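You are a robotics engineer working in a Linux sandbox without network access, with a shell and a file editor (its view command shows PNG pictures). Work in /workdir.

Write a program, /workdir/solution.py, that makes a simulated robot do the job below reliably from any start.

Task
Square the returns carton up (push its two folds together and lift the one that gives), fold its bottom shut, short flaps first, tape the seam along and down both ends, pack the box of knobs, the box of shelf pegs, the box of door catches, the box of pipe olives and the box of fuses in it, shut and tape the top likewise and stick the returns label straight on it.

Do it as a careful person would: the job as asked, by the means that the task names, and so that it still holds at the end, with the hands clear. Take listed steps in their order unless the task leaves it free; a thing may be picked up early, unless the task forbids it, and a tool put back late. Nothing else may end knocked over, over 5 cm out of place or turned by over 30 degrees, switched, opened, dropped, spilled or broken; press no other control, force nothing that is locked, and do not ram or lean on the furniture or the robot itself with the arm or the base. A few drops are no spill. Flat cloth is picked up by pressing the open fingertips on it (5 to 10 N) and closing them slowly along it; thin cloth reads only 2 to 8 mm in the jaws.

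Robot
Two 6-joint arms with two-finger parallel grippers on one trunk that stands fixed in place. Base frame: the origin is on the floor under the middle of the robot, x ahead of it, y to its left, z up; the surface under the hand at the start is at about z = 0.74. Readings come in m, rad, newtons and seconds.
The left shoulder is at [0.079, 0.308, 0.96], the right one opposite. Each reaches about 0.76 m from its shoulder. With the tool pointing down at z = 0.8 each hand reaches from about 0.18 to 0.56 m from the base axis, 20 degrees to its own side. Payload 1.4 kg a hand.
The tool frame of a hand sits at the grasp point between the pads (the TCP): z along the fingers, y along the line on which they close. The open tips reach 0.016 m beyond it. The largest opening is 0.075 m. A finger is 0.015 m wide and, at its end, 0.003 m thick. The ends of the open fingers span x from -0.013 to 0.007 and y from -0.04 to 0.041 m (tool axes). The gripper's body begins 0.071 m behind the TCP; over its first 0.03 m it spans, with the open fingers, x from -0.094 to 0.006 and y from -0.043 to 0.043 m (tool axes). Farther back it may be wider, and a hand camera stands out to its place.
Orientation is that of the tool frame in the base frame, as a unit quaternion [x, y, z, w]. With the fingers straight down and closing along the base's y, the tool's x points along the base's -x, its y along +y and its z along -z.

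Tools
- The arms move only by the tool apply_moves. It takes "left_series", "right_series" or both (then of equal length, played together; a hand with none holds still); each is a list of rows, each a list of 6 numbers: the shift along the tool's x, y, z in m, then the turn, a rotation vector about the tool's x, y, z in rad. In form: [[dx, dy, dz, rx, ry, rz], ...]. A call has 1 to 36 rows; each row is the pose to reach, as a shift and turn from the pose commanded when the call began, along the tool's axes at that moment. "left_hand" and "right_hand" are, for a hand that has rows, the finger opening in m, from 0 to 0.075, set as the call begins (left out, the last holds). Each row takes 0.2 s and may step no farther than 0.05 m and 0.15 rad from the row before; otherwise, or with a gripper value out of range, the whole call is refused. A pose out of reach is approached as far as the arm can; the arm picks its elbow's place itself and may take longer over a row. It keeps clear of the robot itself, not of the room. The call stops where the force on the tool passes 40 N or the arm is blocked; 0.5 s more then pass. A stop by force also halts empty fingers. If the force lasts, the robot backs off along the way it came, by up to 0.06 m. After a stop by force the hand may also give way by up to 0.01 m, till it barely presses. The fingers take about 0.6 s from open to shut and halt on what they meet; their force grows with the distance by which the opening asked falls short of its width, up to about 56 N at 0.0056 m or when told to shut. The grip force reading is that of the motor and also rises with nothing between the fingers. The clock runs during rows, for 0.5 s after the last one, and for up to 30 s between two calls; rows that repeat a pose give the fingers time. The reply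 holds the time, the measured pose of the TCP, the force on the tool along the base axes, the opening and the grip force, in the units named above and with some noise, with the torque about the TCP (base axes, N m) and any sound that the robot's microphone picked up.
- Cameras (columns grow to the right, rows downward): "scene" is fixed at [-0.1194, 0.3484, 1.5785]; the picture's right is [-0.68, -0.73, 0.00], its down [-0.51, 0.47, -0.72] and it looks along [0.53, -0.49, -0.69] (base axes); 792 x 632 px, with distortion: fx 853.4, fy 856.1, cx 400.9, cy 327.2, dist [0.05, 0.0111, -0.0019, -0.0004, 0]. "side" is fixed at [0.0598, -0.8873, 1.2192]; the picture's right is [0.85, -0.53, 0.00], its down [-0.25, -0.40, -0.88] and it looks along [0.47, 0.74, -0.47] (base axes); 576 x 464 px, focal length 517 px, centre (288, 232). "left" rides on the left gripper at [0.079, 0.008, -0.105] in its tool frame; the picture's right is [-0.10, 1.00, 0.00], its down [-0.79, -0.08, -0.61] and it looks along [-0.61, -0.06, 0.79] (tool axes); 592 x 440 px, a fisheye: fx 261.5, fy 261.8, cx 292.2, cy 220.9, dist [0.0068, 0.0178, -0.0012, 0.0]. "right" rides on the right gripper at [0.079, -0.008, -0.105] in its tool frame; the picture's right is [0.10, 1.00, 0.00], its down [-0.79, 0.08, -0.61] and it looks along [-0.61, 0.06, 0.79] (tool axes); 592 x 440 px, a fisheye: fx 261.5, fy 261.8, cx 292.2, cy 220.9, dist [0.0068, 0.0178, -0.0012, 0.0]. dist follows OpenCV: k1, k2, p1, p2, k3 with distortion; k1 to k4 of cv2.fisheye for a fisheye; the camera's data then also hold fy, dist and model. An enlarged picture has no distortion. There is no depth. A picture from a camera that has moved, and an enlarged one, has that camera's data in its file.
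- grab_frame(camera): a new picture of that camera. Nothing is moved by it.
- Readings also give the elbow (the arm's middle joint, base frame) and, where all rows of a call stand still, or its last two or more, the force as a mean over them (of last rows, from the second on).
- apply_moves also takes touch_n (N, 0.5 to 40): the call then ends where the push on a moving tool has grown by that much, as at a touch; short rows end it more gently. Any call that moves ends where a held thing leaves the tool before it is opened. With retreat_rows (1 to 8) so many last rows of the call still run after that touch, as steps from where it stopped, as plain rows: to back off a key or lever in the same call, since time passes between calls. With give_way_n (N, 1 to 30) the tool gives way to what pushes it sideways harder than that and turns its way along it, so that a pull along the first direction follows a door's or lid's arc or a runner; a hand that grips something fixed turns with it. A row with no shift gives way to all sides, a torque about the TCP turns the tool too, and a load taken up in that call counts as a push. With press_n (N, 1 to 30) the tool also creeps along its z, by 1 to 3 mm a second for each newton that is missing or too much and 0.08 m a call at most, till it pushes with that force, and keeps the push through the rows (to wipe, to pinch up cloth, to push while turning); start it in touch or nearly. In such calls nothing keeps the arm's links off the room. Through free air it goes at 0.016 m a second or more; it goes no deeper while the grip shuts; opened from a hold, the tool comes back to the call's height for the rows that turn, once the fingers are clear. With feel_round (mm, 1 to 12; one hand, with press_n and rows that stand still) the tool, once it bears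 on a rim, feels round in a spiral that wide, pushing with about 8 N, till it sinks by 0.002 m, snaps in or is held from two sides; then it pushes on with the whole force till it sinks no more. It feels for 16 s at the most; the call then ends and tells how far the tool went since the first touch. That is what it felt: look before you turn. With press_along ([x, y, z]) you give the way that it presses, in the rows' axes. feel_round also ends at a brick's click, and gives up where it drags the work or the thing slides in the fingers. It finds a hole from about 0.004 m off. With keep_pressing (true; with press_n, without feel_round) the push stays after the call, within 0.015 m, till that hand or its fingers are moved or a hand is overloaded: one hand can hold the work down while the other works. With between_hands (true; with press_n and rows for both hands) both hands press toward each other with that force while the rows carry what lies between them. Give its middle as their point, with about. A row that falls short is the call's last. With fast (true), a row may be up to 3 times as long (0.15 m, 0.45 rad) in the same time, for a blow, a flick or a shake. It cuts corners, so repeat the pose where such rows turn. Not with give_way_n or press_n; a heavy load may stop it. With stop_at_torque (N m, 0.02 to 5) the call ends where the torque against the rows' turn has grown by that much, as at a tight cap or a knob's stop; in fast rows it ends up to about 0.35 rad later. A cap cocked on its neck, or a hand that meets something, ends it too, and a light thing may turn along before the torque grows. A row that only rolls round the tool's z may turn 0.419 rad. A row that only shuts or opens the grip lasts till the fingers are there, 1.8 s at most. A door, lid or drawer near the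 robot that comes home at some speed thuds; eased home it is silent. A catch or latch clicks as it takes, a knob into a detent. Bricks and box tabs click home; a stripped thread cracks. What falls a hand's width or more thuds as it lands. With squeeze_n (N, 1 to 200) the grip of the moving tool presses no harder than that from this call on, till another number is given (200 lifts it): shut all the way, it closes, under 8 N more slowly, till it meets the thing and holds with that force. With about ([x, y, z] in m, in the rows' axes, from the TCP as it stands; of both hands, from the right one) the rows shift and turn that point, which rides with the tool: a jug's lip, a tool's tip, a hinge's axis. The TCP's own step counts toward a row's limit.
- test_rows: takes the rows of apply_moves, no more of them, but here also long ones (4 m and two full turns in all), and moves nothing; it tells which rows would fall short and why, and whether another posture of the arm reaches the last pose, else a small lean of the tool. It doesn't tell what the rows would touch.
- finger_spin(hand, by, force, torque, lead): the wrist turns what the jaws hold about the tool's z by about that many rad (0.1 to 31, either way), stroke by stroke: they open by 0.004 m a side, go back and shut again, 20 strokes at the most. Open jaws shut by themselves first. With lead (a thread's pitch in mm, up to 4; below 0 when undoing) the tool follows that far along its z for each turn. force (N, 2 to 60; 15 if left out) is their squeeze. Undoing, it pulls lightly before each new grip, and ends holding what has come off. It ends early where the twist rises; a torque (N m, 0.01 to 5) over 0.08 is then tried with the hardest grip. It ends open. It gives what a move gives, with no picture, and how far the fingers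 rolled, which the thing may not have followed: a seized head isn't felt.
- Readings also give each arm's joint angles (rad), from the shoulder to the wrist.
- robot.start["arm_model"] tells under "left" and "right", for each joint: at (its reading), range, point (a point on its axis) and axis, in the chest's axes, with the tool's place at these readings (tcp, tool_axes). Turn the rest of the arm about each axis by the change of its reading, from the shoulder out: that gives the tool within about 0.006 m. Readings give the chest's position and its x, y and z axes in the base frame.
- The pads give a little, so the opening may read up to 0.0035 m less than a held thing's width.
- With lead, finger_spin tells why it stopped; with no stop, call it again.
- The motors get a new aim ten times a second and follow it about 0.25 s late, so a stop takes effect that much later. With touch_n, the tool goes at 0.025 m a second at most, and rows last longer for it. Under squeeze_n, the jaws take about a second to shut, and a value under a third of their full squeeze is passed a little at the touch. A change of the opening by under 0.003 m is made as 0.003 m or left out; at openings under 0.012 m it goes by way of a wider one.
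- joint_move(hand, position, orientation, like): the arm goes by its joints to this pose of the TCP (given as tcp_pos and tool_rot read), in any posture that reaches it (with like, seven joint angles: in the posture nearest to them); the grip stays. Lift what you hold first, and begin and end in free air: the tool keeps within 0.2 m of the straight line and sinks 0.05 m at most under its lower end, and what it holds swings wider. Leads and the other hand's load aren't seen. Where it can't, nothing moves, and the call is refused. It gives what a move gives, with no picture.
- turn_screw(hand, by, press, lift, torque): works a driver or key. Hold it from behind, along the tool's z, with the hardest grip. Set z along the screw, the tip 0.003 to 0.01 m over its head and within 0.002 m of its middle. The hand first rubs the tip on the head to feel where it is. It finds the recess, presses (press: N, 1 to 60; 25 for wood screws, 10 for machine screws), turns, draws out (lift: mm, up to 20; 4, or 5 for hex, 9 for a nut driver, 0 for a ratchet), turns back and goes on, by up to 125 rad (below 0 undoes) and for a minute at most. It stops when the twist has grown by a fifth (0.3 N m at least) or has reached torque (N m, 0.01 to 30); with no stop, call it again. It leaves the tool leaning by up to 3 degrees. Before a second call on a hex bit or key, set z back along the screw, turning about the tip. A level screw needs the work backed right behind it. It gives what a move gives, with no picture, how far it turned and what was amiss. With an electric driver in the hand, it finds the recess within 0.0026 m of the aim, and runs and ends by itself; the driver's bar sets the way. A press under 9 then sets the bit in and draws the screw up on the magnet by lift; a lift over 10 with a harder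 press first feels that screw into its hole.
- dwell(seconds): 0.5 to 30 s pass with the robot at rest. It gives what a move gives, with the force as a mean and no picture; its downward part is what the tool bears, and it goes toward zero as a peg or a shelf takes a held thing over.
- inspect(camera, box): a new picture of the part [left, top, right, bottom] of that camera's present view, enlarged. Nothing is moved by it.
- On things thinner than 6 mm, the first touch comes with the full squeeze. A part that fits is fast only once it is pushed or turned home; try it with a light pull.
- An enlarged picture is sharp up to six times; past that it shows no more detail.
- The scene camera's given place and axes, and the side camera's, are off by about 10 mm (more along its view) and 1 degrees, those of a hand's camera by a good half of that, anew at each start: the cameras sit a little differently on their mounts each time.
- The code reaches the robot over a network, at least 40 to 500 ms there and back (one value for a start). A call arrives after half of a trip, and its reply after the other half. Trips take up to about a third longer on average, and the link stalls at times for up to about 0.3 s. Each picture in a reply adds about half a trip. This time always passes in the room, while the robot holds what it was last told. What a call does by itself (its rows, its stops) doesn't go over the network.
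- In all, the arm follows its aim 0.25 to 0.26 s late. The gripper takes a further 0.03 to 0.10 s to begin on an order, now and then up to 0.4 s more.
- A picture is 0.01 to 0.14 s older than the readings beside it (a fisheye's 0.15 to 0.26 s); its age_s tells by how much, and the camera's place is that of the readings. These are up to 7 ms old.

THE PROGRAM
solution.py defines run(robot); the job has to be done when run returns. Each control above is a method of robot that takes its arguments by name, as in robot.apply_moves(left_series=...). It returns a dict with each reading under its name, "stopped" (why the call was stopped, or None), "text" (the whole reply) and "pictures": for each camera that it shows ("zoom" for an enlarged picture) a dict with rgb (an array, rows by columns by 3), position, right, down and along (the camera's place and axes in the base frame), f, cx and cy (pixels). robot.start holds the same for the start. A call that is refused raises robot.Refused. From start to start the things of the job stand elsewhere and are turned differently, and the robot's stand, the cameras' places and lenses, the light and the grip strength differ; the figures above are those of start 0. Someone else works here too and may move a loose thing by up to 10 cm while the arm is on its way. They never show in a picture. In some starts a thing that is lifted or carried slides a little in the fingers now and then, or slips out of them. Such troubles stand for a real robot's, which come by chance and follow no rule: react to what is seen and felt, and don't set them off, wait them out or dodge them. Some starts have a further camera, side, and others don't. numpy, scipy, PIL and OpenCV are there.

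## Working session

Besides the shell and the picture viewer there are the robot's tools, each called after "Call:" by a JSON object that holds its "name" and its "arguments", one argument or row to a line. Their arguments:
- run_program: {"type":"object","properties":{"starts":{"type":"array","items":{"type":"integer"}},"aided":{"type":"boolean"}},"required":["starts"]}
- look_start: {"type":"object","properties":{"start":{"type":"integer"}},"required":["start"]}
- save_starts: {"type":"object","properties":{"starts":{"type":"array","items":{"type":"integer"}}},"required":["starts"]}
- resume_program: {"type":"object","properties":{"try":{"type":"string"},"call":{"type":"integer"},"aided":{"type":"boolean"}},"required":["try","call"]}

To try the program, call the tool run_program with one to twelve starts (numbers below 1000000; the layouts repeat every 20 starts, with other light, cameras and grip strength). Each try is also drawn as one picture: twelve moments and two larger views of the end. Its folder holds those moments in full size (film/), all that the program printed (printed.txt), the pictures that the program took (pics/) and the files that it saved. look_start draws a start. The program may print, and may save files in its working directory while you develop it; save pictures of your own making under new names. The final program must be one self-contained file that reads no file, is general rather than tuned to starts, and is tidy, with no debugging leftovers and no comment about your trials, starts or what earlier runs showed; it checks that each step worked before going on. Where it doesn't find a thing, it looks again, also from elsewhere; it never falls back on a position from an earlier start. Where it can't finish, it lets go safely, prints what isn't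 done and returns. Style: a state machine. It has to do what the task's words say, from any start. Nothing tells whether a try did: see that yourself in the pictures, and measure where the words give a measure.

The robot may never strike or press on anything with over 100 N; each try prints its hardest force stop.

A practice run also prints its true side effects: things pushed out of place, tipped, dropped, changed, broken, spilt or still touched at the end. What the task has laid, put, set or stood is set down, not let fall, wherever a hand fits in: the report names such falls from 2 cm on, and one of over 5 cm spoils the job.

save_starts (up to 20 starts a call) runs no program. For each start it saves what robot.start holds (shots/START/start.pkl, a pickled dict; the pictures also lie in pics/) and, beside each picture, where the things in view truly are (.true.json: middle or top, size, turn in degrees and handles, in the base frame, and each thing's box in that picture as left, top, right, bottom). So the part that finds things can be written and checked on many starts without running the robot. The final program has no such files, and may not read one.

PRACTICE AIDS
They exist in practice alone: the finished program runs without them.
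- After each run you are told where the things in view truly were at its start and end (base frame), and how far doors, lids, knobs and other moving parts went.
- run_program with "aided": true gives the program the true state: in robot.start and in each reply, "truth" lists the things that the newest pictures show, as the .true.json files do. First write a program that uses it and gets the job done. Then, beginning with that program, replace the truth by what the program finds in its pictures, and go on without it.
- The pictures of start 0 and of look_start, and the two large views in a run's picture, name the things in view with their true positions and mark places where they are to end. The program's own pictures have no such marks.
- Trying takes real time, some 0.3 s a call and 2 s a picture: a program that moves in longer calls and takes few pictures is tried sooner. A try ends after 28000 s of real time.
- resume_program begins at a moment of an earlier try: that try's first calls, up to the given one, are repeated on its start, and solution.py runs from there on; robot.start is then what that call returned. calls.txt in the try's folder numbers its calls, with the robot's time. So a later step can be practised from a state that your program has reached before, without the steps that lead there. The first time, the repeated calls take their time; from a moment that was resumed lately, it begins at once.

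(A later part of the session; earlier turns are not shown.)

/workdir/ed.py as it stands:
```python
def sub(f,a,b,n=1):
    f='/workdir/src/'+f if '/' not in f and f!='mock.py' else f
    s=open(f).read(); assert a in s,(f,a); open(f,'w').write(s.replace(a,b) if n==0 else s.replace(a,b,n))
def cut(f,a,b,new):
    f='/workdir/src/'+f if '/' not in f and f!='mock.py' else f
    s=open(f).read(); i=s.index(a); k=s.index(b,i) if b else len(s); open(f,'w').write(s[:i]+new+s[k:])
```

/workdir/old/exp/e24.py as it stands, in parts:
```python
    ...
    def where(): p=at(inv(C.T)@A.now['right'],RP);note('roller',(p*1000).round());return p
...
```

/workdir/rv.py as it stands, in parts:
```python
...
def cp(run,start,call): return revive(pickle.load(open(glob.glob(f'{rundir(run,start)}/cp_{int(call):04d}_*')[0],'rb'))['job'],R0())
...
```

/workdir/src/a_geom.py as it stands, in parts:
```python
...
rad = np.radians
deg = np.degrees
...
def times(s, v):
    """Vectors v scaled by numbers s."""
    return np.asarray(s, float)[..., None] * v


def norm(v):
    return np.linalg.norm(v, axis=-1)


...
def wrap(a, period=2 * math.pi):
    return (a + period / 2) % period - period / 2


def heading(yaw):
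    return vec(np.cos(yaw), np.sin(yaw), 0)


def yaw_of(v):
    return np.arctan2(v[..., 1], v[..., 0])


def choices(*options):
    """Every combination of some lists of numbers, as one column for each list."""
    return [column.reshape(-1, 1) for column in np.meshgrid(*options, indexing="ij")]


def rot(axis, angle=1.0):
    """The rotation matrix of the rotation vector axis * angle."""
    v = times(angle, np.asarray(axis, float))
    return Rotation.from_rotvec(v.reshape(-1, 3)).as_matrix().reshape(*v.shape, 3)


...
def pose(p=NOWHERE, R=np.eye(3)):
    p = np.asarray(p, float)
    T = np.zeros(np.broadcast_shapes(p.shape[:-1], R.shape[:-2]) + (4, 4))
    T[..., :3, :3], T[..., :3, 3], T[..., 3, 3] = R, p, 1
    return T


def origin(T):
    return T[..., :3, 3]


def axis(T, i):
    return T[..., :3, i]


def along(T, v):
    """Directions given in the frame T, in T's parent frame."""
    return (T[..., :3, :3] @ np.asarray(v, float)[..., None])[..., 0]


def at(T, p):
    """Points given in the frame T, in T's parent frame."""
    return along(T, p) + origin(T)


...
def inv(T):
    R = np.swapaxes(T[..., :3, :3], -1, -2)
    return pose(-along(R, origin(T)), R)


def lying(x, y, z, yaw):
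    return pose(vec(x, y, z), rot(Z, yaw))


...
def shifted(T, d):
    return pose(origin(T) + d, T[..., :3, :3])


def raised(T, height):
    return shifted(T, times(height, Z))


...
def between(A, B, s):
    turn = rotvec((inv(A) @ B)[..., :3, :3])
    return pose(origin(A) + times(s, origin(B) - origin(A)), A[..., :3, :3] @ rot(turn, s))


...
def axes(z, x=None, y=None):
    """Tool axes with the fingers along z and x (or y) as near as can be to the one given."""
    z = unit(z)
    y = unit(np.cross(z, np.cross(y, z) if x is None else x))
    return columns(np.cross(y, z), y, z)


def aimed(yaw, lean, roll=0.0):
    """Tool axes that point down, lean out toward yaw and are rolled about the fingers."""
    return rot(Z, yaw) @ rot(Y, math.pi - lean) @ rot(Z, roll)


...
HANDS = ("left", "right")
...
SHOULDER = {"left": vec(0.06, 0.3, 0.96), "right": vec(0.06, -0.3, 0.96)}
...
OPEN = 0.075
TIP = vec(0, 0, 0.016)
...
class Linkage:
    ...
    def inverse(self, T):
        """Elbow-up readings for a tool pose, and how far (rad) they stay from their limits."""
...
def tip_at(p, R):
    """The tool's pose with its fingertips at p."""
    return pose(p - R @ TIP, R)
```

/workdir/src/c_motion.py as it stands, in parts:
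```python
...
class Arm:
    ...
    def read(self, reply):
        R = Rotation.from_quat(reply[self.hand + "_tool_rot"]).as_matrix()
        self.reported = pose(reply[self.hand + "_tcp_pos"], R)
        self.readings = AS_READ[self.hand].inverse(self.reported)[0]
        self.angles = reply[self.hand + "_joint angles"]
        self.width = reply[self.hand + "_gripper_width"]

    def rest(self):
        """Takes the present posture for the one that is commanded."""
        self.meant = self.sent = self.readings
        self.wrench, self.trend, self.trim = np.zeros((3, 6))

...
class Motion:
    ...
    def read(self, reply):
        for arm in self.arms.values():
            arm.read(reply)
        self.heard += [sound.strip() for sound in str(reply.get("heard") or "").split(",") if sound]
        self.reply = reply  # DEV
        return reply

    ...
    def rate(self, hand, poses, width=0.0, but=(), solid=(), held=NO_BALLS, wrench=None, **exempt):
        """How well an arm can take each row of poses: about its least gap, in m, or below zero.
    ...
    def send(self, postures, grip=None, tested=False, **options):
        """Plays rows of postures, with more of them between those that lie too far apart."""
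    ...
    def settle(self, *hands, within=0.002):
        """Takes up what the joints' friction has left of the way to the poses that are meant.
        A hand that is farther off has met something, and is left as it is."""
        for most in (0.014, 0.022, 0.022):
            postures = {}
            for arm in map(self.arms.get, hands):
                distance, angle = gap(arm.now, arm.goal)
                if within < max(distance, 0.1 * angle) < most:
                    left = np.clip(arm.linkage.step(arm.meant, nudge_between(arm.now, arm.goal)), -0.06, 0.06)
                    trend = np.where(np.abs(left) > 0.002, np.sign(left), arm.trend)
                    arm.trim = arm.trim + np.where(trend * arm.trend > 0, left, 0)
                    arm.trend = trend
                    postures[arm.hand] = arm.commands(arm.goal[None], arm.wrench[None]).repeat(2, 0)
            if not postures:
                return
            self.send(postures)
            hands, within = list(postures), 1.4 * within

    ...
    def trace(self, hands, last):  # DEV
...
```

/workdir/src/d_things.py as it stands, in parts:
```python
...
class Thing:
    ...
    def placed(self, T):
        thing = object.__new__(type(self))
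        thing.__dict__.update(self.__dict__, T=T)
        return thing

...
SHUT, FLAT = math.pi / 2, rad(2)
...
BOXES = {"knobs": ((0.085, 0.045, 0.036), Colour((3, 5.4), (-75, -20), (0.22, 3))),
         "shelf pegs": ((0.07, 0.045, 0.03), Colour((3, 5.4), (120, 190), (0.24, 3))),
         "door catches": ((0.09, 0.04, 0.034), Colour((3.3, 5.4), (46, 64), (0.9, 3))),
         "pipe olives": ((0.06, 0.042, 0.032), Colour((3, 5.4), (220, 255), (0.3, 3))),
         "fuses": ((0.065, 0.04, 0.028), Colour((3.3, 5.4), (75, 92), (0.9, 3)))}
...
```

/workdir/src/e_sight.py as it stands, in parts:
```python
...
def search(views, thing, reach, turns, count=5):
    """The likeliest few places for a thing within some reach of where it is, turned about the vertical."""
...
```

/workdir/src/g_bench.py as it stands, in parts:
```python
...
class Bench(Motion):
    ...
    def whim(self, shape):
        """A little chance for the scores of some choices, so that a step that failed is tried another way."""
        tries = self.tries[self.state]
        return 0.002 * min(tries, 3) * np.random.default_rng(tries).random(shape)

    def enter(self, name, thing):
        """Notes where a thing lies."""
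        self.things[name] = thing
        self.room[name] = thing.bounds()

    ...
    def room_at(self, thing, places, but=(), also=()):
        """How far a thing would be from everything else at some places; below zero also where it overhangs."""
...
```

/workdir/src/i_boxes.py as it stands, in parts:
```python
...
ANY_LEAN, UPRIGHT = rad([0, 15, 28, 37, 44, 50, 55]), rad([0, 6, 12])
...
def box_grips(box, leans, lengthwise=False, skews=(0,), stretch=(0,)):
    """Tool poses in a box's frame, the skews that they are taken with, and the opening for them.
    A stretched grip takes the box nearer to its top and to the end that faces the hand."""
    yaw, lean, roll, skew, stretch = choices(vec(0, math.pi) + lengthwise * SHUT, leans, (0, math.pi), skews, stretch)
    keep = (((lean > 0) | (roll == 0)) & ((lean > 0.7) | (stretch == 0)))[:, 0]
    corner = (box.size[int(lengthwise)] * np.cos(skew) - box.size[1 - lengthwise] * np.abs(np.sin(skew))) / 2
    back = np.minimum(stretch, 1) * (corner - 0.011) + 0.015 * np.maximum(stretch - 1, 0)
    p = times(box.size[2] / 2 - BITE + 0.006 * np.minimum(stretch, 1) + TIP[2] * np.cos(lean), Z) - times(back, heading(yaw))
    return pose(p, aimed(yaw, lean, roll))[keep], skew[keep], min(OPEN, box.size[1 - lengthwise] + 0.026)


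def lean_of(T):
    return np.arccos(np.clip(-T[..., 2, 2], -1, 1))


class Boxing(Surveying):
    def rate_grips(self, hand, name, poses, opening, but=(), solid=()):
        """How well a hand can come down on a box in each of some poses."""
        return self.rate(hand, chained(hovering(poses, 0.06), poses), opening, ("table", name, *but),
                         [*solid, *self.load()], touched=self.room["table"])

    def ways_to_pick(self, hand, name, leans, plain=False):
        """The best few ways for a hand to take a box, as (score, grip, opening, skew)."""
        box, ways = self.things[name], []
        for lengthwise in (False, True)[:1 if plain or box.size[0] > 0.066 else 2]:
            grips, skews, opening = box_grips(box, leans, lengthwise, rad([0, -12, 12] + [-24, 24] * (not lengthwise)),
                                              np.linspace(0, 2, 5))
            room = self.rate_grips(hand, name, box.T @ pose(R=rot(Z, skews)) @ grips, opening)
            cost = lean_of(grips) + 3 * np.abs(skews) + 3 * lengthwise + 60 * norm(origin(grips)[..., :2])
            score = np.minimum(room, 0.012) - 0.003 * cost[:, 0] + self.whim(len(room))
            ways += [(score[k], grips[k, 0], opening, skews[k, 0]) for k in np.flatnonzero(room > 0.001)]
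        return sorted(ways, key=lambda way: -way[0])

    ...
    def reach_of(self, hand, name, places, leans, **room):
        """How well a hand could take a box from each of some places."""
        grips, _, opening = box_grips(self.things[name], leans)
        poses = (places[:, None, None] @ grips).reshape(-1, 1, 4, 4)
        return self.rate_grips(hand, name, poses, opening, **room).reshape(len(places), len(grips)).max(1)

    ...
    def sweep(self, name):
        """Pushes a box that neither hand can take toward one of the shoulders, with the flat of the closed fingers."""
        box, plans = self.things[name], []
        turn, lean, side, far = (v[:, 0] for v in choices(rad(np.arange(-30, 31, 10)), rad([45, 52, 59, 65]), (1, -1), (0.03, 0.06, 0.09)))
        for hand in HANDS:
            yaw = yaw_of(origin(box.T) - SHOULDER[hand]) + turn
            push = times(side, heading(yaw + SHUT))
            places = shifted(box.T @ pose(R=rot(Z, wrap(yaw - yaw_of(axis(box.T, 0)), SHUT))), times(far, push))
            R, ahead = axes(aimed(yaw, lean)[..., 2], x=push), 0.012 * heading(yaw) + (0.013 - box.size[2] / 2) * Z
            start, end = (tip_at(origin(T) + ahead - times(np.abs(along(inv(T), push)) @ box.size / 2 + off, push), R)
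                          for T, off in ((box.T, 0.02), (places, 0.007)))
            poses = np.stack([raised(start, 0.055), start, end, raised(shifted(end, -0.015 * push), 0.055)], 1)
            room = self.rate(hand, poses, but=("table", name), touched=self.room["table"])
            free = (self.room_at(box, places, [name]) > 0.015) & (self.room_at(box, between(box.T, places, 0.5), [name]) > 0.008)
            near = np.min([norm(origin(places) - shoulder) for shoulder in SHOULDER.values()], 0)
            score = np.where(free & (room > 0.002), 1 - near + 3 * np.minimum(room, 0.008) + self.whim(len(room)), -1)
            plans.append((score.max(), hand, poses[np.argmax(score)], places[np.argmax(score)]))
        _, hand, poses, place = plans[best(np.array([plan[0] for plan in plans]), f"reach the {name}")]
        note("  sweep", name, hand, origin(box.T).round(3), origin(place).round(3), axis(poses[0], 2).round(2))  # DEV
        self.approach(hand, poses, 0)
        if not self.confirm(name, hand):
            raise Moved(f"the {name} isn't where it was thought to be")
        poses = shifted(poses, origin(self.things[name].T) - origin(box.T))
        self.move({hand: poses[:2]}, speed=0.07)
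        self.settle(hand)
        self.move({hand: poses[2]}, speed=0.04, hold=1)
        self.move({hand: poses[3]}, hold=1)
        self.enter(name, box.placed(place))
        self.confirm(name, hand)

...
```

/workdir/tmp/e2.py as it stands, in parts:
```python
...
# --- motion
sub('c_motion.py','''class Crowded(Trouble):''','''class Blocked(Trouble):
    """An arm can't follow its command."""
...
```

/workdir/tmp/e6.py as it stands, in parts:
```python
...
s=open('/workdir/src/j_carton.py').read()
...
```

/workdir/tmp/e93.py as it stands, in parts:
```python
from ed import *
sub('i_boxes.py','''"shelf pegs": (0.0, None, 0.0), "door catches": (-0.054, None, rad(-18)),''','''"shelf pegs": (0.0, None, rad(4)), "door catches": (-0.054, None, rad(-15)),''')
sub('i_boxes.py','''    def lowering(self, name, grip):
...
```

```bash
cd /workdir && cat > tmp/q2.py <<'E'
import re,glob,collections,numpy as np
rows=[]
for f in sorted(glob.glob('runs/06[2-9]*/trace.txt')+glob.glob('runs/07*/trace.txt')+glob.glob('runs/08*/trace.txt')):
    L=open(f).read().split('\n')
    for i,l in enumerate(L):
        m=re.search(r'see confirm (knobs|shelf pegs|door catches|pipe olives|fuses) ',l)
        if not m: continue
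        seq=[]
        for l2 in L[i+1:i+9]:
            m2=re.match(r'\s*\[(\d+)\] t=[\d.]+ (l|r) p=\[([-\d,]+)\] e=\[([-\d,]+)\] a=\d+(?: q=([-\d.]+)/[-\d.]+)? F=\[([-\d,]+)\] w=(\d+)(/\d+)?$',l2)
            if not m2: break
            seq.append((m2[1],eval(m2[3]),eval(m2[4]),float(m2[5] or 1),int(m2[7])))
            if len(seq)>1 and seq[-1][4]<seq[-2][4]-8:
                rows.append((f[5:17],m[1],seq));break
print(len(rows))
for lo,hi in ((0,0.62),(0.62,0.7),(0.7,0.8),(0.8,0.9),(0.9,2)):
    R=[r for r in rows if lo<=r[2][-1][3]<hi]
    d=np.array([np.subtract(r[2][-1][2],r[2][-2][2]) for r in R]);e=np.array([r[2][-1][2] for r in R])
    print(lo,hi,len(R),'dz',np.percentile(d[:,2],[0,5,50,95,100]).round(),'ez',np.percentile(e[:,2],[0,5,50,95,100]).round(),'ex',np.percentile(e[:,0],[0,5,50,95,100]).round())
for r in rows:
    if r[2][-1][3]<0.7 or abs(r[2][-1][2][2])>8: print(r[0],r[1],r[2][-1][3],[s[2] for s in r[2]],r[2][-1][4])
E
./py tmp/q2.py
```

```text
658
0 0.62 9 dz [-3. -3.  1.  7.  7.] ez [-4. -4. -2.  7.  7.] ex [-1. -1.  0.  3.  3.]
0.62 0.7 14 dz [-15. -10.  -2.   8.   8.] ez [-16. -10.  -3.   7.   8.] ex [-6. -3.  0.  5.  6.]
0.7 0.8 47 dz [-10.  -7.  -1.   4.   8.] ez [-9. -7. -2.  3.  4.] ex [-5. -4.  0.  4.  4.]
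0.8 0.9 40 dz [-7. -6. -0.  3.  4.] ez [-7. -6. -2.  2.  3.] ex [-5. -4.  0.  3.  4.]
0.9 2 548 dz [-10.  -5.  -1.   2.   7.] ez [-10.  -5.  -2.   2.   7.] ex [-5. -3. -0.  3.  5.]
062_start112 fuses 1.0 [(0, 1, 3), (-1, -1, -8), (-1, 1, -7), (3, 0, 5), (0, -2, 4), (8, 1, 6), (3, 0, 0), (-4, 0, -10)] 40
063_start146 pipe olives 0.69 [(1, -1, 4), (0, 1, 3), (0, -2, -2), (0, -1, -3), (-1, 0, -2), (-2, 0, -1)] 59
063_start146 fuses 0.67 [(-1, 3, 0), (0, 0, -6), (-1, -1, -3), (5, 0, 7), (-1, -1, -8), (2, 0, 0), (6, 2, 8)] 39
063_start150 shelf pegs 0.69 [(-3, -1, 2), (2, 2, 1), (0, -1, -3), (0, 1, 0), (0, 0, -4)] 47
063_start157 fuses 0.59 [(-3, 1, 1), (2, 0, 0), (0, 1, 3), (5, -1, 4), (0, 1, -4), (0, 1, -4)] 42
063_start169 fuses 0.55 [(-4, 3, 4), (-3, 0, -5), (1, 0, -3), (1, 2, 2), (1, -1, -6), (3, 0, -1), (3, 0, 1)] 39
065_start181 shelf pegs 0.66 [(-1, -1, 1), (-1, 0, 3), (1, 1, 1), (5, 2, 4)] 45
065_start189 pipe olives 0.69 [(-3, 3, 1), (3, -1, 0), (2, -1, 0), (3, 0, 4), (2, 0, 1), (3, 0, -1)] 59
065_start189 shelf pegs 0.57 [(0, -1, 2), (1, 1, -1), (-1, 2, 1), (-2, -1, -5), (0, -1, -5), (0, -1, -5), (0, -3, -2)] 44
065_start197 fuses 0.68 [(-5, 3, -1), (3, 0, 3), (3, -1, 2), (-3, -2, 1), (2, 0, 1), (0, 0, -6)] 41
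065_start202 door catches 0.74 [(-3, 0, 2), (-1, -2, -3), (0, 0, -1), (-1, 1, 1), (-1, -1, -9)] 33
065_start206 shelf pegs 0.62 [(0, -3, 5), (-3, 0, -7), (2, 1, 1), (1, 1, 1), (1, 1, -1), (2, 2, -3)] 46
065_start212 fuses 0.66 [(3, 4, 4), (-4, -2, -8), (-3, -2, -5), (4, 0, 4), (4, 2, 8), (-2, -1, -3), (0, -1, -1), (3, 0, 7)] 63
068_start223 fuses 0.68 [(0, 0, 3), (2, 0, 2), (-1, 0, -2), (0, 3, -2), (1, -2, -1), (1, -2, -3)] 39
068_start238 pipe olives 1.0 [(1, 0, 3), (-1, 0, -2), (1, 0, -2), (-1, 1, -9)] 42
073_start269 pipe olives 0.54 [(-2, -2, 2), (2, 1, 1), (2, 1, 1), (-7, -1, -9), (7, 2, 4), (3, 0, 0), (3, 0, 7)] 41
073_start274 fuses 0.29 [(-2, 3, 1), (1, 1, 2), (-3, -1, -3), (0, -1, -7), (1, -1, 1), (0, -2, 7)] 64
073_start281 knobs 0.61 [(2, -1, 5), (1, 0, -1), (1, -1, 0), (3, 1, -2)] 44
073_start296 shelf pegs 0.59 [(-1, -2, -3), (-1, 0, -2), (-2, -1, 0), (0, 1, -1), (1, 2, -2)] 44
081_start316 shelf pegs 0.61 [(-1, -1, 2), (1, 0, -2), (0, -3, -4), (1, 1, 5), (-1, -2, -7), (0, 3, 5), (-1, 0, 2)] 45
081_start317 fuses 0.69 [(1, 3, 5), (-1, -2, -4), (-1, -1, -3), (1, -1, 1), (1, 0, -3)] 40
081_start318 shelf pegs 0.69 [(-2, 0, 3), (3, 3, 3), (-3, -5, -10), (0, 0, -1), (-1, 2, 1), (0, 4, 1)] 44
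081_start319 pipe olives 0.69 [(-3, 1, 2), (1, 1, 1), (2, 1, 3), (0, 0, -2), (-1, -1, -7)] 41
081_start334 fuses 0.58 [(0, 4, 7), (2, -1, 1), (1, -2, 0), (-1, 0, -3), (-1, -1, -5), (0, -1, -4), (0, -1, -3)] 66
081_start334 knobs 0.64 [(-4, -1, 0), (4, 3, 3), (2, 2, 3), (0, 1, 0), (0, 1, 2), (0, 0, 0), (0, 1, -3)] 48
081_start346 pipe olives 0.64 [(0, 5, 3), (1, 2, 1), (4, 2, 11), (0, 0, -1), (-6, -2, -16)] 0
```

```bash
cd /workdir && cat > tmp/q3.py <<'E'
from rv import *
import sys
job=cp('081',346,37)
def table(job,name,hand='right'):
    box=job.things[name];print(name,origin(box.T).round(3),deg(yaw_of(axis(box.T,0))).round(),box.size)
    for s,g,o,k in job.ways_to_pick(hand,name,ANY_LEAN)[:14]:
        T=box.T@pose(R=rot(Z,k))@g;Q=job.arms[hand].linkage.inverse(T)[0]
        print(f'{s:.4f} lean {deg(lean_of(g)):.0f} skew {deg(k):.0f} open {o:.3f} off {origin(g).round(3)} tip {at(g,TIP).round(3)} q {Q[2]:.2f} cam up {axis(T,0)[2]:.1f} room {job.rate_grips(hand,name,T[None,None],o)[0]:.4f}')
table(job,'pipe olives')
b=job.things['pipe olives']
for p,y in (((0.76,-0.119),135),((0.75,-0.057),128),((0.745,0.0),112)):
    job.room.pop('fuses',None)
    job.enter('pipe olives',b.placed(lying(*p,0.756,rad(y))))
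    table(job,'pipe olives');table(job,'pipe olives','left')
for n in BOXES: print(n,job.things[n].size)
E
./py tmp/q3.py; sed -n 150,235p src/a_geom.py
```

```text
pipe olives [ 0.739 -0.11   0.756] 115.0 [0.06  0.042 0.032]
-0.0108 lean 55 skew -12 open 0.075 off [0.    0.003 0.013] tip [-0.    -0.01   0.004] q 0.61 cam up -0.8 room 0.0035
-0.0111 lean 50 skew -12 open 0.075 off [0.    0.018 0.014] tip [0.    0.006 0.004] q 0.60 cam up -0.8 room 0.0057
-0.0117 lean 50 skew 0 open 0.075 off [0.    0.025 0.014] tip [0.    0.013 0.004] q 0.67 cam up -0.8 room 0.0044
-0.0123 lean 50 skew 0 open 0.075 off [0.    0.018 0.014] tip [0.    0.005 0.004] q 0.52 cam up -0.8 room 0.0025
pipe olives [ 0.76  -0.119  0.756] 135.0 [0.06  0.042 0.032]
pipe olives [ 0.76  -0.119  0.756] 135.0 [0.06  0.042 0.032]
pipe olives [ 0.75  -0.057  0.756] 128.0 [0.06  0.042 0.032]
pipe olives [ 0.75  -0.057  0.756] 128.0 [0.06  0.042 0.032]
pipe olives [0.745 0.    0.756] 112.0 [0.06  0.042 0.032]
pipe olives [0.745 0.    0.756] 112.0 [0.06  0.042 0.032]
knobs [0.085 0.045 0.036]
shelf pegs [0.07  0.045 0.03 ]
door catches [0.09  0.04  0.034]
pipe olives [0.06  0.042 0.032]
fuses [0.065 0.04  0.028]
    return np.concatenate([origin(B) - origin(A), rotvec(B[..., :3, :3] @ np.swapaxes(A[..., :3, :3], -1, -2))], -1)


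def between(A, B, s):
    turn = rotvec((inv(A) @ B)[..., :3, :3])
    return pose(origin(A) + times(s, origin(B) - origin(A)), A[..., :3, :3] @ rot(turn, s))


def gap(A, B):
    """Distance and angle between poses."""
    c = (np.sum(A[..., :3, :3] * B[..., :3, :3], (-1, -2)) - 1) / 2
    return norm(origin(A) - origin(B)), np.arccos(np.clip(c, -1, 1))


def chained(*poses):
    """Poses and rows of poses, as one row. With columns of choices, one row for each choice."""
    poses = [T if T.ndim > 2 else T[None] for T in poses]
    lead = np.broadcast_shapes(*(T.shape[:-3] for T in poses))
    return np.concatenate([np.broadcast_to(T, lead + T.shape[-3:]) for T in poses], -3)


def axes(z, x=None, y=None):
    """Tool axes with the fingers along z and x (or y) as near as can be to the one given."""
    z = unit(z)
    y = unit(np.cross(z, np.cross(y, z) if x is None else x))
    return columns(np.cross(y, z), y, z)


def aimed(yaw, lean, roll=0.0):
    """Tool axes that point down, lean out toward yaw and are rolled about the fingers."""
    return rot(Z, yaw) @ rot(Y, math.pi - lean) @ rot(Z, roll)


# ----------------------------------------------------------------------------
# The arms' kinematics. Joints: yaw, shoulder, elbow, wrist pitch, wrist yaw, roll,
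# counted alike for both arms.
# ----------------------------------------------------------------------------
HANDS = ("left", "right")
OTHER = {"left": "right", "right": "left"}
SHOULDER = {"left": vec(0.06, 0.3, 0.96), "right": vec(0.06, -0.3, 0.96)}
SHOULDER_OUT, UPPER_ARM, FOREARM, FOREARM_BEND, WRIST_LINK = 0.02, 0.264, 0.2522, 0.2401, 0.074
WRIST_TO_TCP = vec(0.044, 0, 0.1663)
JOINT_LOW = vec(-2.58, -1.535, 0.34, -1.535, -1.42, -2.059)
JOINT_HIGH = vec(2.58, 2.059, 3.054, 1.535, 1.42, 2.059)
STRETCHED = 0.55
STIFFNESS = vec(80, 80, 80, 10, 10, 10)
FRICTION_LAG = vec(4, 10, 10, 7, 7, 5) / 1000
OPEN = 0.075
TIP = vec(0, 0, 0.016)
HAND_CAMERA = pose((0.079, 0, -0.105), axes(vec(-0.61, 0, 0.79), x=Y))

HAND_BALLS = np.array([(-0.044, 0, -0.166, 0.036), (-0.044, 0, -0.128, 0.034), (-0.044, 0, -0.092, 0.036),
                       (0.085, 0, -0.115, 0.022), (0.05, 0, -0.11, 0.011), (0.02, 0, -0.105, 0.011)]
                      + [(x, y, -0.083, 0.02) for x in (-0.076, -0.012) for y in (-0.026, 0.026)])
FINGER_BALLS = np.repeat([(-0.052, 0.01, -0.056, 0.018), (-0.032, 0.008, -0.036, 0.014), (-0.01, 0.01, -0.052, 0.016),
                          (-0.008, 0.007, -0.026, 0.012), (-0.006, 0.004, -0.006, 0.009), (-0.003, 0.002, 0.009, 0.007)],
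                         2, axis=0)
FOREARM_BALLS = np.array([(0.027, y, 0.051, 0.05) for y in (-0.035, 0.035)]
                         + [(x, 0, 0.06, 0.036) for x in (0.086, 0.12, 0.155, 0.19)] + [(0.245, 0, 0.06, 0.048)])
FORE, BODY, CAMERA, FINGERS, TIPS = (slice(*s) for s in ((6, 13), (15, 25), (18, 21), (25, 37), (31, 37)))
NO_BALLS = np.zeros((0, 4))


def own_weight(Q):
    """The torques that an arm's weight puts on its joints."""
    _, upper, elbow, wrist, sway, _ = np.moveaxis(Q, -1, 0)
    pitch = upper + elbow + wrist
    at_wrist = (0.93 + 0.57 * np.cos(sway)) * np.sin(pitch)
    at_elbow = at_wrist + 5 * np.sin(upper + elbow - FOREARM_BEND)
    return vec(0, at_elbow + 8.3 * np.sin(upper), at_elbow, at_wrist, 0.57 * np.sin(sway) * np.cos(pitch), 0)


class Linkage:
    """Where an arm truly is for its joints' readings. Its errors are those of its stand (a shift and a tilt),
    of its six readings and of its camera's mount (a shift and a turn along the tool's axes), and how much
    its large and its small joints give beyond their motors."""

    def __init__(self, hand, errors=np.zeros(19)):
        self.base = pose(SHOULDER[hand] + errors[:3], rot((*errors[3:5], 0)))
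        self.offset, self.mount, self.give = errors[5:11], errors[11:17], np.repeat(errors[17:], 3)

    def sag(self, Q):
        return self.offset + self.give / STIFFNESS * own_weight(Q)

    def chain(self, Q):
        """A point on each joint's axis, the axes, and the tool's pose."""
```

```bash
cd /workdir && cat > tmp/q4.py <<'E'
from rv import *
job=cp('081',346,119)
self=job
def sweeps(name,leans,turns,ahead0=0.012,high=0.013):
    box=self.things[name]
    turn, lean, side, far = (v[:, 0] for v in choices(rad(turns), rad(leans), (1, -1), (0.02,0.03, 0.06, 0.09)))
    for hand in HANDS:
        yaw = yaw_of(origin(box.T) - SHOULDER[hand]) + turn
        push = times(side, heading(yaw + SHUT))
        places = shifted(box.T @ pose(R=rot(Z, wrap(yaw - yaw_of(axis(box.T, 0)), SHUT))), times(far, push))
        for face in (1,-1):
            R, ahead = axes(aimed(yaw, lean)[..., 2], x=face*push), ahead0 * heading(yaw) + (high - box.size[2] / 2) * Z
            start, end = (tip_at(origin(T) + ahead - times(np.abs(along(inv(T), push)) @ box.size / 2 + off, push), R)
                          for T, off in ((box.T, 0.02), (places, 0.007)))
            poses = np.stack([raised(start, 0.055), start, end, raised(shifted(end, -0.015 * push), 0.055)], 1)
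            room = self.rate(hand, poses, but=("table", name), touched=self.room["table"])
            free = (self.room_at(box, places, [name]) > 0.015) & (self.room_at(box, between(box.T, places, 0.5), [name]) > 0.008)
            near = np.min([norm(origin(places) - shoulder) for shoulder in SHOULDER.values()], 0)
            now=min(norm(origin(box.T)-s) for s in SHOULDER.values())
            ok=np.flatnonzero(free&(room>0.002))
            for k in ok[np.argsort(near[ok])][:3]:
                print('  ',hand,face,f'gain {1000*(now-near[k]):.0f} turn {deg(turn[k]):.0f} lean {deg(lean[k]):.0f} side {side[k]} far {far[k]} room {room[k]:.4f} q {self.arms[hand].linkage.inverse(poses[k])[0][:,2].round(2)}')
b=job.things['pipe olives']
job.room.pop('fuses',None)
for p,y in (((0.739,-0.11),115),((0.76,-0.119),135),((0.75,-0.057),128),((0.745,0.0),112)):
    job.enter('pipe olives',b.placed(lying(*p,0.756,rad(y))))
    print(p,y,'old');sweeps('pipe olives',[45,52,59,65],np.arange(-30,31,10))
    print(p,y,'new');sweeps('pipe olives',[45,52,59,65,70,75,80],np.arange(-50,51,5),0.004,0.018)
E
./py tmp/q4.py
```

```text
(0.739, -0.11) 115 old
   right 1 gain 10 turn -10 lean 65 side -1 far 0.09 room 0.0099 q [0.78 0.66 1.06 1.1 ]
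   right 1 gain 10 turn -10 lean 59 side -1 far 0.09 room 0.0025 q [0.58 0.46 0.97 0.99]
   right 1 gain 10 turn 10 lean 65 side 1 far 0.09 room 0.0113 q [0.8  0.69 1.06 1.1 ]
   right -1 gain 39 turn 30 lean 65 side 1 far 0.09 room 0.0079 q [0.74 0.63 1.29 1.3 ]
   right -1 gain 39 turn 30 lean 59 side 1 far 0.09 room 0.0025 q [0.54 0.41 1.23 1.21]
   right -1 gain 27 turn 30 lean 59 side 1 far 0.06 room 0.0025 q [0.54 0.41 1.1  1.07]
(0.739, -0.11) 115 new
   right 1 gain 17 turn 15 lean 65 side 1 far 0.09 room 0.0034 q [0.69 0.56 1.11 1.13]
   right 1 gain 17 turn 15 lean 70 side 1 far 0.09 room 0.0074 q [0.79 0.65 1.14 1.19]
   right 1 gain 17 turn -15 lean 65 side -1 far 0.09 room 0.0025 q [0.66 0.52 1.11 1.13]
   right -1 gain 45 turn 35 lean 70 side 1 far 0.09 room 0.0070 q [0.76 0.61 1.37 1.37]
   right -1 gain 45 turn 35 lean 65 side 1 far 0.09 room 0.0025 q [0.65 0.52 1.34 1.33]
   right -1 gain 39 turn 30 lean 70 side 1 far 0.09 room 0.0074 q [0.91 0.8  1.37 1.39]
(0.76, -0.119) 135 old
   right 1 gain -0 turn 0 lean 59 side 1 far 0.02 room 0.0073 q [0.71 0.62 0.72 0.77]
   right 1 gain -0 turn 0 lean 59 side -1 far 0.02 room 0.0075 q [0.71 0.62 0.72 0.77]
   right 1 gain -0 turn 0 lean 65 side -1 far 0.02 room 0.0113 q [0.87 0.76 0.84 0.91]
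   right -1 gain 25 turn 20 lean 65 side 1 far 0.09 room 0.0087 q [0.76 0.64 1.11 1.14]
   right -1 gain 25 turn 20 lean 59 side 1 far 0.09 room 0.0025 q [0.56 0.43 1.03 1.04]
   right -1 gain 18 turn 20 lean 59 side 1 far 0.06 room 0.0025 q [0.56 0.43 0.94 0.94]
(0.76, -0.119) 135 new
   right 1 gain 10 turn -10 lean 70 side -1 far 0.09 room 0.0025 q [0.72 0.54 1.01 1.07]
   right 1 gain 10 turn -10 lean 65 side -1 far 0.09 room 0.0025 q [0.6  0.41 0.97 1.01]
   right 1 gain 10 turn 10 lean 65 side 1 far 0.09 room 0.0025 q [0.61 0.42 0.97 1.01]
   right -1 gain 39 turn 30 lean 70 side 1 far 0.09 room 0.0032 q [0.72 0.56 1.24 1.26]
   right -1 gain 39 turn 30 lean 65 side 1 far 0.09 room 0.0025 q [0.61 0.44 1.21 1.21]
   right -1 gain 32 turn 25 lean 59 side 1 far 0.09 room 0.0025 q [0.56 0.45 1.14 1.12]
(0.75, -0.057) 128 old
   right 1 gain -0 turn 0 lean 65 side 1 far 0.02 room 0.0079 q [0.76 0.63 0.72 0.81]
   right 1 gain -1 turn 0 lean 65 side 1 far 0.03 room 0.0079 q [0.76 0.63 0.74 0.82]
   right 1 gain -2 turn 0 lean 65 side 1 far 0.06 room 0.0079 q [0.76 0.63 0.76 0.86]
   right -1 gain 18 turn 20 lean 65 side 1 far 0.06 room 0.0025 q [0.64 0.47 0.93 0.96]
   right -1 gain 9 turn 20 lean 65 side 1 far 0.03 room 0.0025 q [0.64 0.47 0.81 0.83]
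   right -1 gain 8 turn 10 lean 65 side 1 far 0.06 room 0.0113 q [0.8  0.69 0.87 0.94]
(0.75, -0.057) 128 new
   right 1 gain 11 turn -5 lean 52 side 1 far 0.09 room 0.0025 q [0.57 0.53 0.42 0.52]
   right 1 gain 3 turn 5 lean 65 side 1 far 0.06 room 0.0040 q [0.7  0.57 0.84 0.9 ]
   right 1 gain 3 turn 5 lean 70 side 1 far 0.06 room 0.0074 q [0.8  0.66 0.89 0.97]
   right -1 gain 22 turn 25 lean 70 side 1 far 0.06 room 0.0032 q [0.73 0.56 1.06 1.08]
   right -1 gain 22 turn 25 lean 65 side 1 far 0.06 room 0.0025 q [0.61 0.44 1.02 1.02]
   right -1 gain 18 turn 20 lean 59 side 1 far 0.06 room 0.0025 q [0.57 0.45 0.93 0.93]
(0.745, 0.0) 112 old
   right -1 gain 14 turn 0 lean 65 side 1 far 0.02 room 0.0025 q [0.63 0.43 0.41 0.62]
(0.745, 0.0) 112 new
   right 1 gain 14 turn 0 lean 65 side 1 far 0.02 room 0.0025 q [0.64 0.47 0.59 0.69]
   right 1 gain 14 turn 0 lean 70 side 1 far 0.02 room 0.0049 q [0.75 0.58 0.67 0.79]
   right 1 gain -10 turn 30 lean 59 side -1 far 0.02 room 0.0035 q [0.97 0.92 0.62 0.82]
   right -1 gain 25 turn 15 lean 70 side 1 far 0.03 room 0.0025 q [0.69 0.5  0.78 0.85]
   right -1 gain 24 turn 10 lean 65 side 1 far 0.03 room 0.0025 q [0.68 0.54 0.72 0.78]
   right -1 gain 24 turn 10 lean 70 side 1 far 0.03 room 0.0074 q [0.78 0.63 0.78 0.87]
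```

```bash
cd /workdir && cp -r src bak/src_081 && cat > tmp/e1.py <<'E'
from ed import *
sub('a_geom.py','STRETCHED = 0.55','STRETCHED, SWAYING = 0.55, 0.85')
sub('c_motion.py','''        A hand that is farther off has met something, and is left as it is."""
        for most in (0.014, 0.022, 0.022):
            postures = {}
''','''        A hand that is farther off has met something, and is left as it is. An arm that reaches far out sways,
        and is given time to come to rest."""
        for most in (0.014, 0.022, 0.022):
            swaying, postures = {hand: [self.arms[hand].sent] * 2 for hand in hands if self.arms[hand].meant[2] < SWAYING}, {}
            if swaying:
                self.send(swaying)
''')
sub('i_boxes.py','''    """Tool poses in a box's frame, the skews that they are taken with, and the opening for them.
    A stretched grip takes the box nearer to its top and to the end that faces the hand."""''','''    """Tool poses in a box's frame, the skews that they are taken with, how unsure they are, and the opening for them.
    A stretched grip takes the box nearer to its top and to the end that faces the hand."""''')
sub('i_boxes.py','''    return pose(p, aimed(yaw, lean, roll))[keep], skew[keep], min(OPEN, box.size[1 - lengthwise] + 0.026)


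def lean_of(T):
    return np.arccos(np.clip(-T[..., 2, 2], -1, 1))
''','''    unsure = lean + 3 * np.abs(skew) + 3 * lengthwise + 60 * back + 4 * np.maximum(stretch - 1, 0)
    return pose(p, aimed(yaw, lean, roll))[keep], skew[keep], unsure[keep, 0], min(OPEN, box.size[1 - lengthwise] + 0.026)


def lean_of(T):  # DEV
    return np.arccos(np.clip(-T[..., 2, 2], -1, 1))  # DEV
''')
sub('i_boxes.py','''            grips, skews, opening = box_grips(box, leans, lengthwise, rad([0, -12, 12] + [-24, 24] * (not lengthwise)),
                                              np.linspace(0, 2, 5))
''','''            grips, skews, unsure, opening = box_grips(box, leans, lengthwise, rad([0, -12, 12] + [-24, 24] * (not lengthwise)),
                                                      np.linspace(0, 2, 5))
''')
sub('i_boxes.py','''            cost = lean_of(grips) + 3 * np.abs(skews) + 3 * lengthwise + 60 * norm(origin(grips)[..., :2])
            score = np.minimum(room, 0.012) - 0.003 * cost[:, 0] + self.whim(len(room))
''','''            score = np.minimum(room, 0.012) - 0.003 * unsure + self.whim(len(room))
''')
sub('i_boxes.py','grips, _, opening = box_grips(self.things[name], leans)','grips, *_, opening = box_grips(self.things[name], leans)')
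sub('i_boxes.py','choices(rad(np.arange(-30, 31, 10)), rad([45, 52, 59, 65]), (1, -1), (0.03, 0.06, 0.09)))','choices(rad(np.arange(-30, 31, 5)), rad([45, 52, 59, 65, 70]), (1, -1), (0.03, 0.06, 0.09)))')
sub('i_boxes.py','0.012 * heading(yaw) + (0.013 - box.size[2] / 2) * Z','0.008 * heading(yaw) + (0.017 - box.size[2] / 2) * Z')
sub('i_boxes.py','''            near = np.min([norm(origin(places) - shoulder) for shoulder in SHOULDER.values()], 0)
            score = np.where(free & (room > 0.002), 1 - near + 3 * np.minimum(room, 0.008) + self.whim(len(room)), -1)
''','''            gain = np.subtract(*(np.min([norm(origin(T) - shoulder) for shoulder in SHOULDER.values()], 0) for T in (box.T, places)))
            score = np.where(free & (room > 0.002) & (gain > 0.003), gain + 2 * np.minimum(room, 0.008) + self.whim(len(room)), -1)
''')
E
./py tmp/e1.py; grep -n "lean_of\|box_grips" src/*.py | cut -c1-160; sed -n '/slipped\|left the tool/,$p' runs/081_start332/trace.txt | cut -c1-200 | sed 's/^ *//' | head -60
```

```text
src/i_boxes.py:15:def box_grips(box, leans, lengthwise=False, skews=(0,), stretch=(0,)):
src/i_boxes.py:27:def lean_of(T):  # DEV
src/i_boxes.py:41:            grips, skews, unsure, opening = box_grips(box, leans, lengthwise, rad([0, -12, 12] + [-24, 24] * (not lengthwise)),
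src/i_boxes.py:53:        grips, *_, opening = box_grips(self.things[name], leans)
src/i_boxes.py:89:        note(f"  shuttle {name} by {hand} lean {deg(lean_of(grip)):.0f} skew {deg(skew):.0f} to", origin(place).round(3), deg(yaw_of(axis(plac
[332] t=374.1 r p=[492,-659,886] e=[0,0,0] a=0 F=[1,0,0] w=0 | stopped: stopped in row 7 (right hand): the held thing left the tool; the commanded pose is now the measured one
!!! TROUBLE BOTTOM_TAPE stopped in row 7 (right hand): the held thing left the tool
[335] t=376.5 l p=[416,43,1062] e=[0,0,0] a=0 F=[1,0,1] w=0 r p=[522,-631,941] e=[6,4,23] a=4 q=0.84/0.84 F=[1,-2,0] w=0
[336] t=377.7 l p=[416,43,1062] e=[0,0,0] a=0 F=[1,0,-1] w=0
[337] t=379.5 r p=[522,-631,941] e=[6,4,24] a=4 q=0.85/0.84 F=[0,0,-1] w=0
[339] t=381.4 r p=[494,-576,878] e=[1,1,-5] a=1 F=[2,-2,1] w=0
see find tape gun [342] sc+si+ri share 0.81 m 0.81 n 205 0.78/0.96/0.68 p [ 0.53  -0.66   0.768] yaw 40.5 TRUE [0.529, -0.653, 0.769] 41.0 0
=== BOTTOM_TAPE call 342 t=381.4 real 519
[344] t=387.0 l p=[437,75,1023] e=[0,0,0] a=0 F=[0,0,1] w=0 r p=[420,-304,983] e=[0,0,0] a=0 F=[0,-1,0] w=0
[346] t=388.5 l p=[438,81,1017] e=[-1,0,-1] a=0 F=[-1,0,1] w=0 r p=[403,-272,995] e=[-2,-2,-1] a=1 F=[2,-1,1] w=0
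see watch [350] sc+si+le+ri share 0.90 m 0.90 n 864 0.94/0.94/0.78/0.97 p [ 0.454 -0.14   0.876] wall [ 0.39  -0.199  0.876] yaw -45.8 up 1.00 corner 88 flaps [92, 50, 89, 49] TRUE [0.391, -0.193, 0
=== BOTTOM_TAPE call 350 t=388.5 real 529
see watch [354] sc+si+le+ri share 0.91 m 0.91 n 864 0.94/0.93/0.81/0.94 p [ 0.454 -0.14   0.876] wall [ 0.39  -0.199  0.876] yaw -45.8 up 1.00 corner 88 flaps [92, 50, 89, 49] TRUE [0.391, -0.193, 0
taping [105] [30] 0.022 | 0.016 [-0.07  0.  ] [ 0.57 -0.   -0.82] | 0.017 [-0.04   0.064] [ 0.65 -0.63 -0.42] | 0.017 [-0.07   0.048] [ 0.55 -0.76 -0.34]
gun to [ 0.624 -0.666  0.769] 19.0 0.005 0.043 [-0.195] [0.] [-1] [-28.]
[356] t=394.1 r p=[474,-681,834] e=[0,-1,1] a=0 F=[0,-1,0] w=54
see confirm tape gun [359] sc+si+ri share 0.82 m 0.82 n 249 0.92/0.90/0.56 p [ 0.527 -0.661  0.768] yaw 40.4 TRUE [0.529, -0.653, 0.769] 41.0 0
[360] t=395.6 r p=[478,-692,808] e=[-2,-1,2] a=1 F=[-3,2,0] w=54
[361] t=396.6 r p=[482,-693,806] e=[2,-2,0] a=0 F=[0,0,0] w=54
[362] t=397.7 r p=[497,-711,785] e=[5,-6,15] a=2 F=[-4,3,3] w=54
[363] t=398.9 r p=[476,-690,810] e=[-1,-3,-5] a=0 F=[2,-3,-1] w=54
!!! TROUBLE BOTTOM_TAPE the right hand doesn't get down round the tape gun
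[364] t=399.7 l p=[437,82,1015] e=[-1,0,0] a=0 F=[0,0,1] w=0 r p=[476,-691,811] e=[0,-1,1] a=0 F=[0,0,0] w=54
[365] t=400.9 r p=[476,-692,810] e=[0,-2,0] a=0 F=[-1,0,1] w=62
[366] t=402.1 r p=[468,-678,861] e=[1,1,-7] a=0 F=[1,-2,0] w=62
=== BOTTOM_TAPE call 366 t=402.1 real 545
[368] t=406.8 l p=[438,81,1013] e=[-1,1,-4] a=1 F=[-2,-1,0] w=0 r p=[389,-251,1007] e=[0,-3,-2] a=0 F=[2,-1,0] w=62
see watch [372] sc+si+le+ri share 0.89 m 0.89 n 933 0.94/0.88/0.82/0.91 p [ 0.454 -0.14   0.876] wall [ 0.39  -0.199  0.876] yaw -45.8 up 1.00 corner 88 flaps [93, 51, 89, 50] TRUE [0.391, -0.193, 0
=== BOTTOM_TAPE call 372 t=406.8 real 557
see watch [376] sc+si+le+ri share 0.89 m 0.89 n 933 0.95/0.89/0.81/0.88 p [ 0.454 -0.14   0.876] wall [ 0.39  -0.199  0.876] yaw -45.8 up 1.00 corner 88 flaps [93, 51, 89, 50] TRUE [0.391, -0.193, 0
taping [105] [30] 0.022 | 0.016 [-0.07 -0.  ] [ 0.57 -0.   -0.82] | 0.017 [-0.04   0.064] [ 0.56 -0.77 -0.31] | 0.017 [-0.07   0.048] [ 0.55 -0.76 -0.34]
gun to [ 0.624 -0.666  0.769] 19.0 0.005 0.044 [-0.195] [0.] [-1] [-28.]
[378] t=415.0 r p=[470,-680,835] e=[-1,0,3] a=0 F=[-1,1,0] w=54
see confirm tape gun [381] sc+si+ri share 0.83 m 0.83 n 247 0.93/0.56/0.88 p [ 0.533 -0.662  0.769] yaw 39.9 TRUE [0.537, -0.654, 0.769] 40.0 0
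[382] t=416.5 r p=[486,-691,809] e=[0,0,3] a=1 F=[-3,2,0] w=54
[383] t=417.5 r p=[486,-691,806] e=[-1,0,-1] a=0 F=[-2,1,1] w=54
[384] t=418.6 r p=[501,-712,784] e=[3,-6,14] a=2 F=[-7,3,4] w=54
[385] t=420.0 r p=[483,-689,806] e=[-1,-2,-9] a=1 F=[0,0,-1] w=54
!!! TROUBLE BOTTOM_TAPE the right hand doesn't get down round the tape gun
[386] t=420.8 l p=[438,81,1013] e=[0,0,-1] a=0 F=[1,-1,2] w=0 r p=[483,-691,805] e=[0,-1,-1] a=0 F=[-2,2,1] w=54
[387] t=422.2 r p=[483,-690,804] e=[0,-1,-2] a=1 F=[-3,2,0] w=62
[388] t=423.6 r p=[473,-679,859] e=[-1,-1,-6] a=1 F=[3,-4,0] w=62
=== BOTTOM_TAPE call 388 t=423.6 real 575
[390] t=428.3 l p=[345,142,1035] e=[-1,-1,0] a=1 F=[2,0,2] w=0 r p=[389,-248,1008] e=[0,0,-2] a=0 F=[1,-1,0] w=62
see watch [394] sc+si+le+ri share 0.86 m 0.86 n 930 0.92/0.89/0.72/0.89 p [ 0.454 -0.14   0.876] wall [ 0.39  -0.198  0.876] yaw -45.8 up 1.00 corner 88 flaps [93, 51, 89, 49] TRUE [0.391, -0.193, 0
=== BOTTOM_TAPE call 394 t=428.3 real 582
see watch [398] sc+si+le+ri share 0.86 m 0.86 n 934 0.91/0.90/0.74/0.85 p [ 0.454 -0.14   0.876] wall [ 0.39  -0.198  0.876] yaw -45.8 up 1.00 corner 88 flaps [93, 51, 89, 49] TRUE [0.391, -0.193, 0
taping [105] [30] 0.021 | 0.016 [-0.07  0.  ] [ 0.57 -0.   -0.82] | 0.017 [-0.04   0.064] [ 0.68 -0.66 -0.31] | 0.017 [-0.07   0.048] [ 0.55 -0.76 -0.34]
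gun to [ 0.624 -0.666  0.769] 19.0 0.005 0.04 [-0.195] [0.] [-1] [-28.]
[400] t=436.5 r p=[478,-680,837] e=[0,1,4] a=0 F=[0,1,0] w=54
see confirm tape gun [403] sc+si+ri share 0.82 m 0.82 n 254 0.92/0.58/0.86 p [ 0.541 -0.664  0.768] yaw 39.3 TRUE [0.544, -0.656, 0.769] 39.0 0
[404] t=438.0 r p=[493,-692,808] e=[0,1,2] a=1 F=[-5,3,0] w=54
[405] t=439.0 r p=[496,-694,808] e=[3,-1,2] a=1 F=[-2,2,0] w=54
[406] t=439.9 r p=[494,-694,806] e=[1,-1,0] a=0 F=[0,0,0] w=54
[407] t=441.1 r p=[508,-714,786] e=[2,-6,15] a=2 F=[-4,3,4] w=54
[408] t=442.3 r p=[491,-693,811] e=[1,-4,-5] a=1 F=[1,0,0] w=54
!!! TROUBLE BOTTOM_TAPE the right hand doesn't get down round the tape gun
[409] t=443.1 l p=[345,142,1035] e=[0,0,0] a=0 F=[0,0,0] w=0 r p=[494,-696,814] e=[3,-3,4] a=1 F=[-3,1,0] w=54
[410] t=444.9 r p=[494,-696,815] e=[3,-3,4] a=1 F=[-2,1,1] w=62
[411] t=446.1 r p=[481,-681,864] e=[0,1,-4] a=1 F=[0,1,-1] w=62
```

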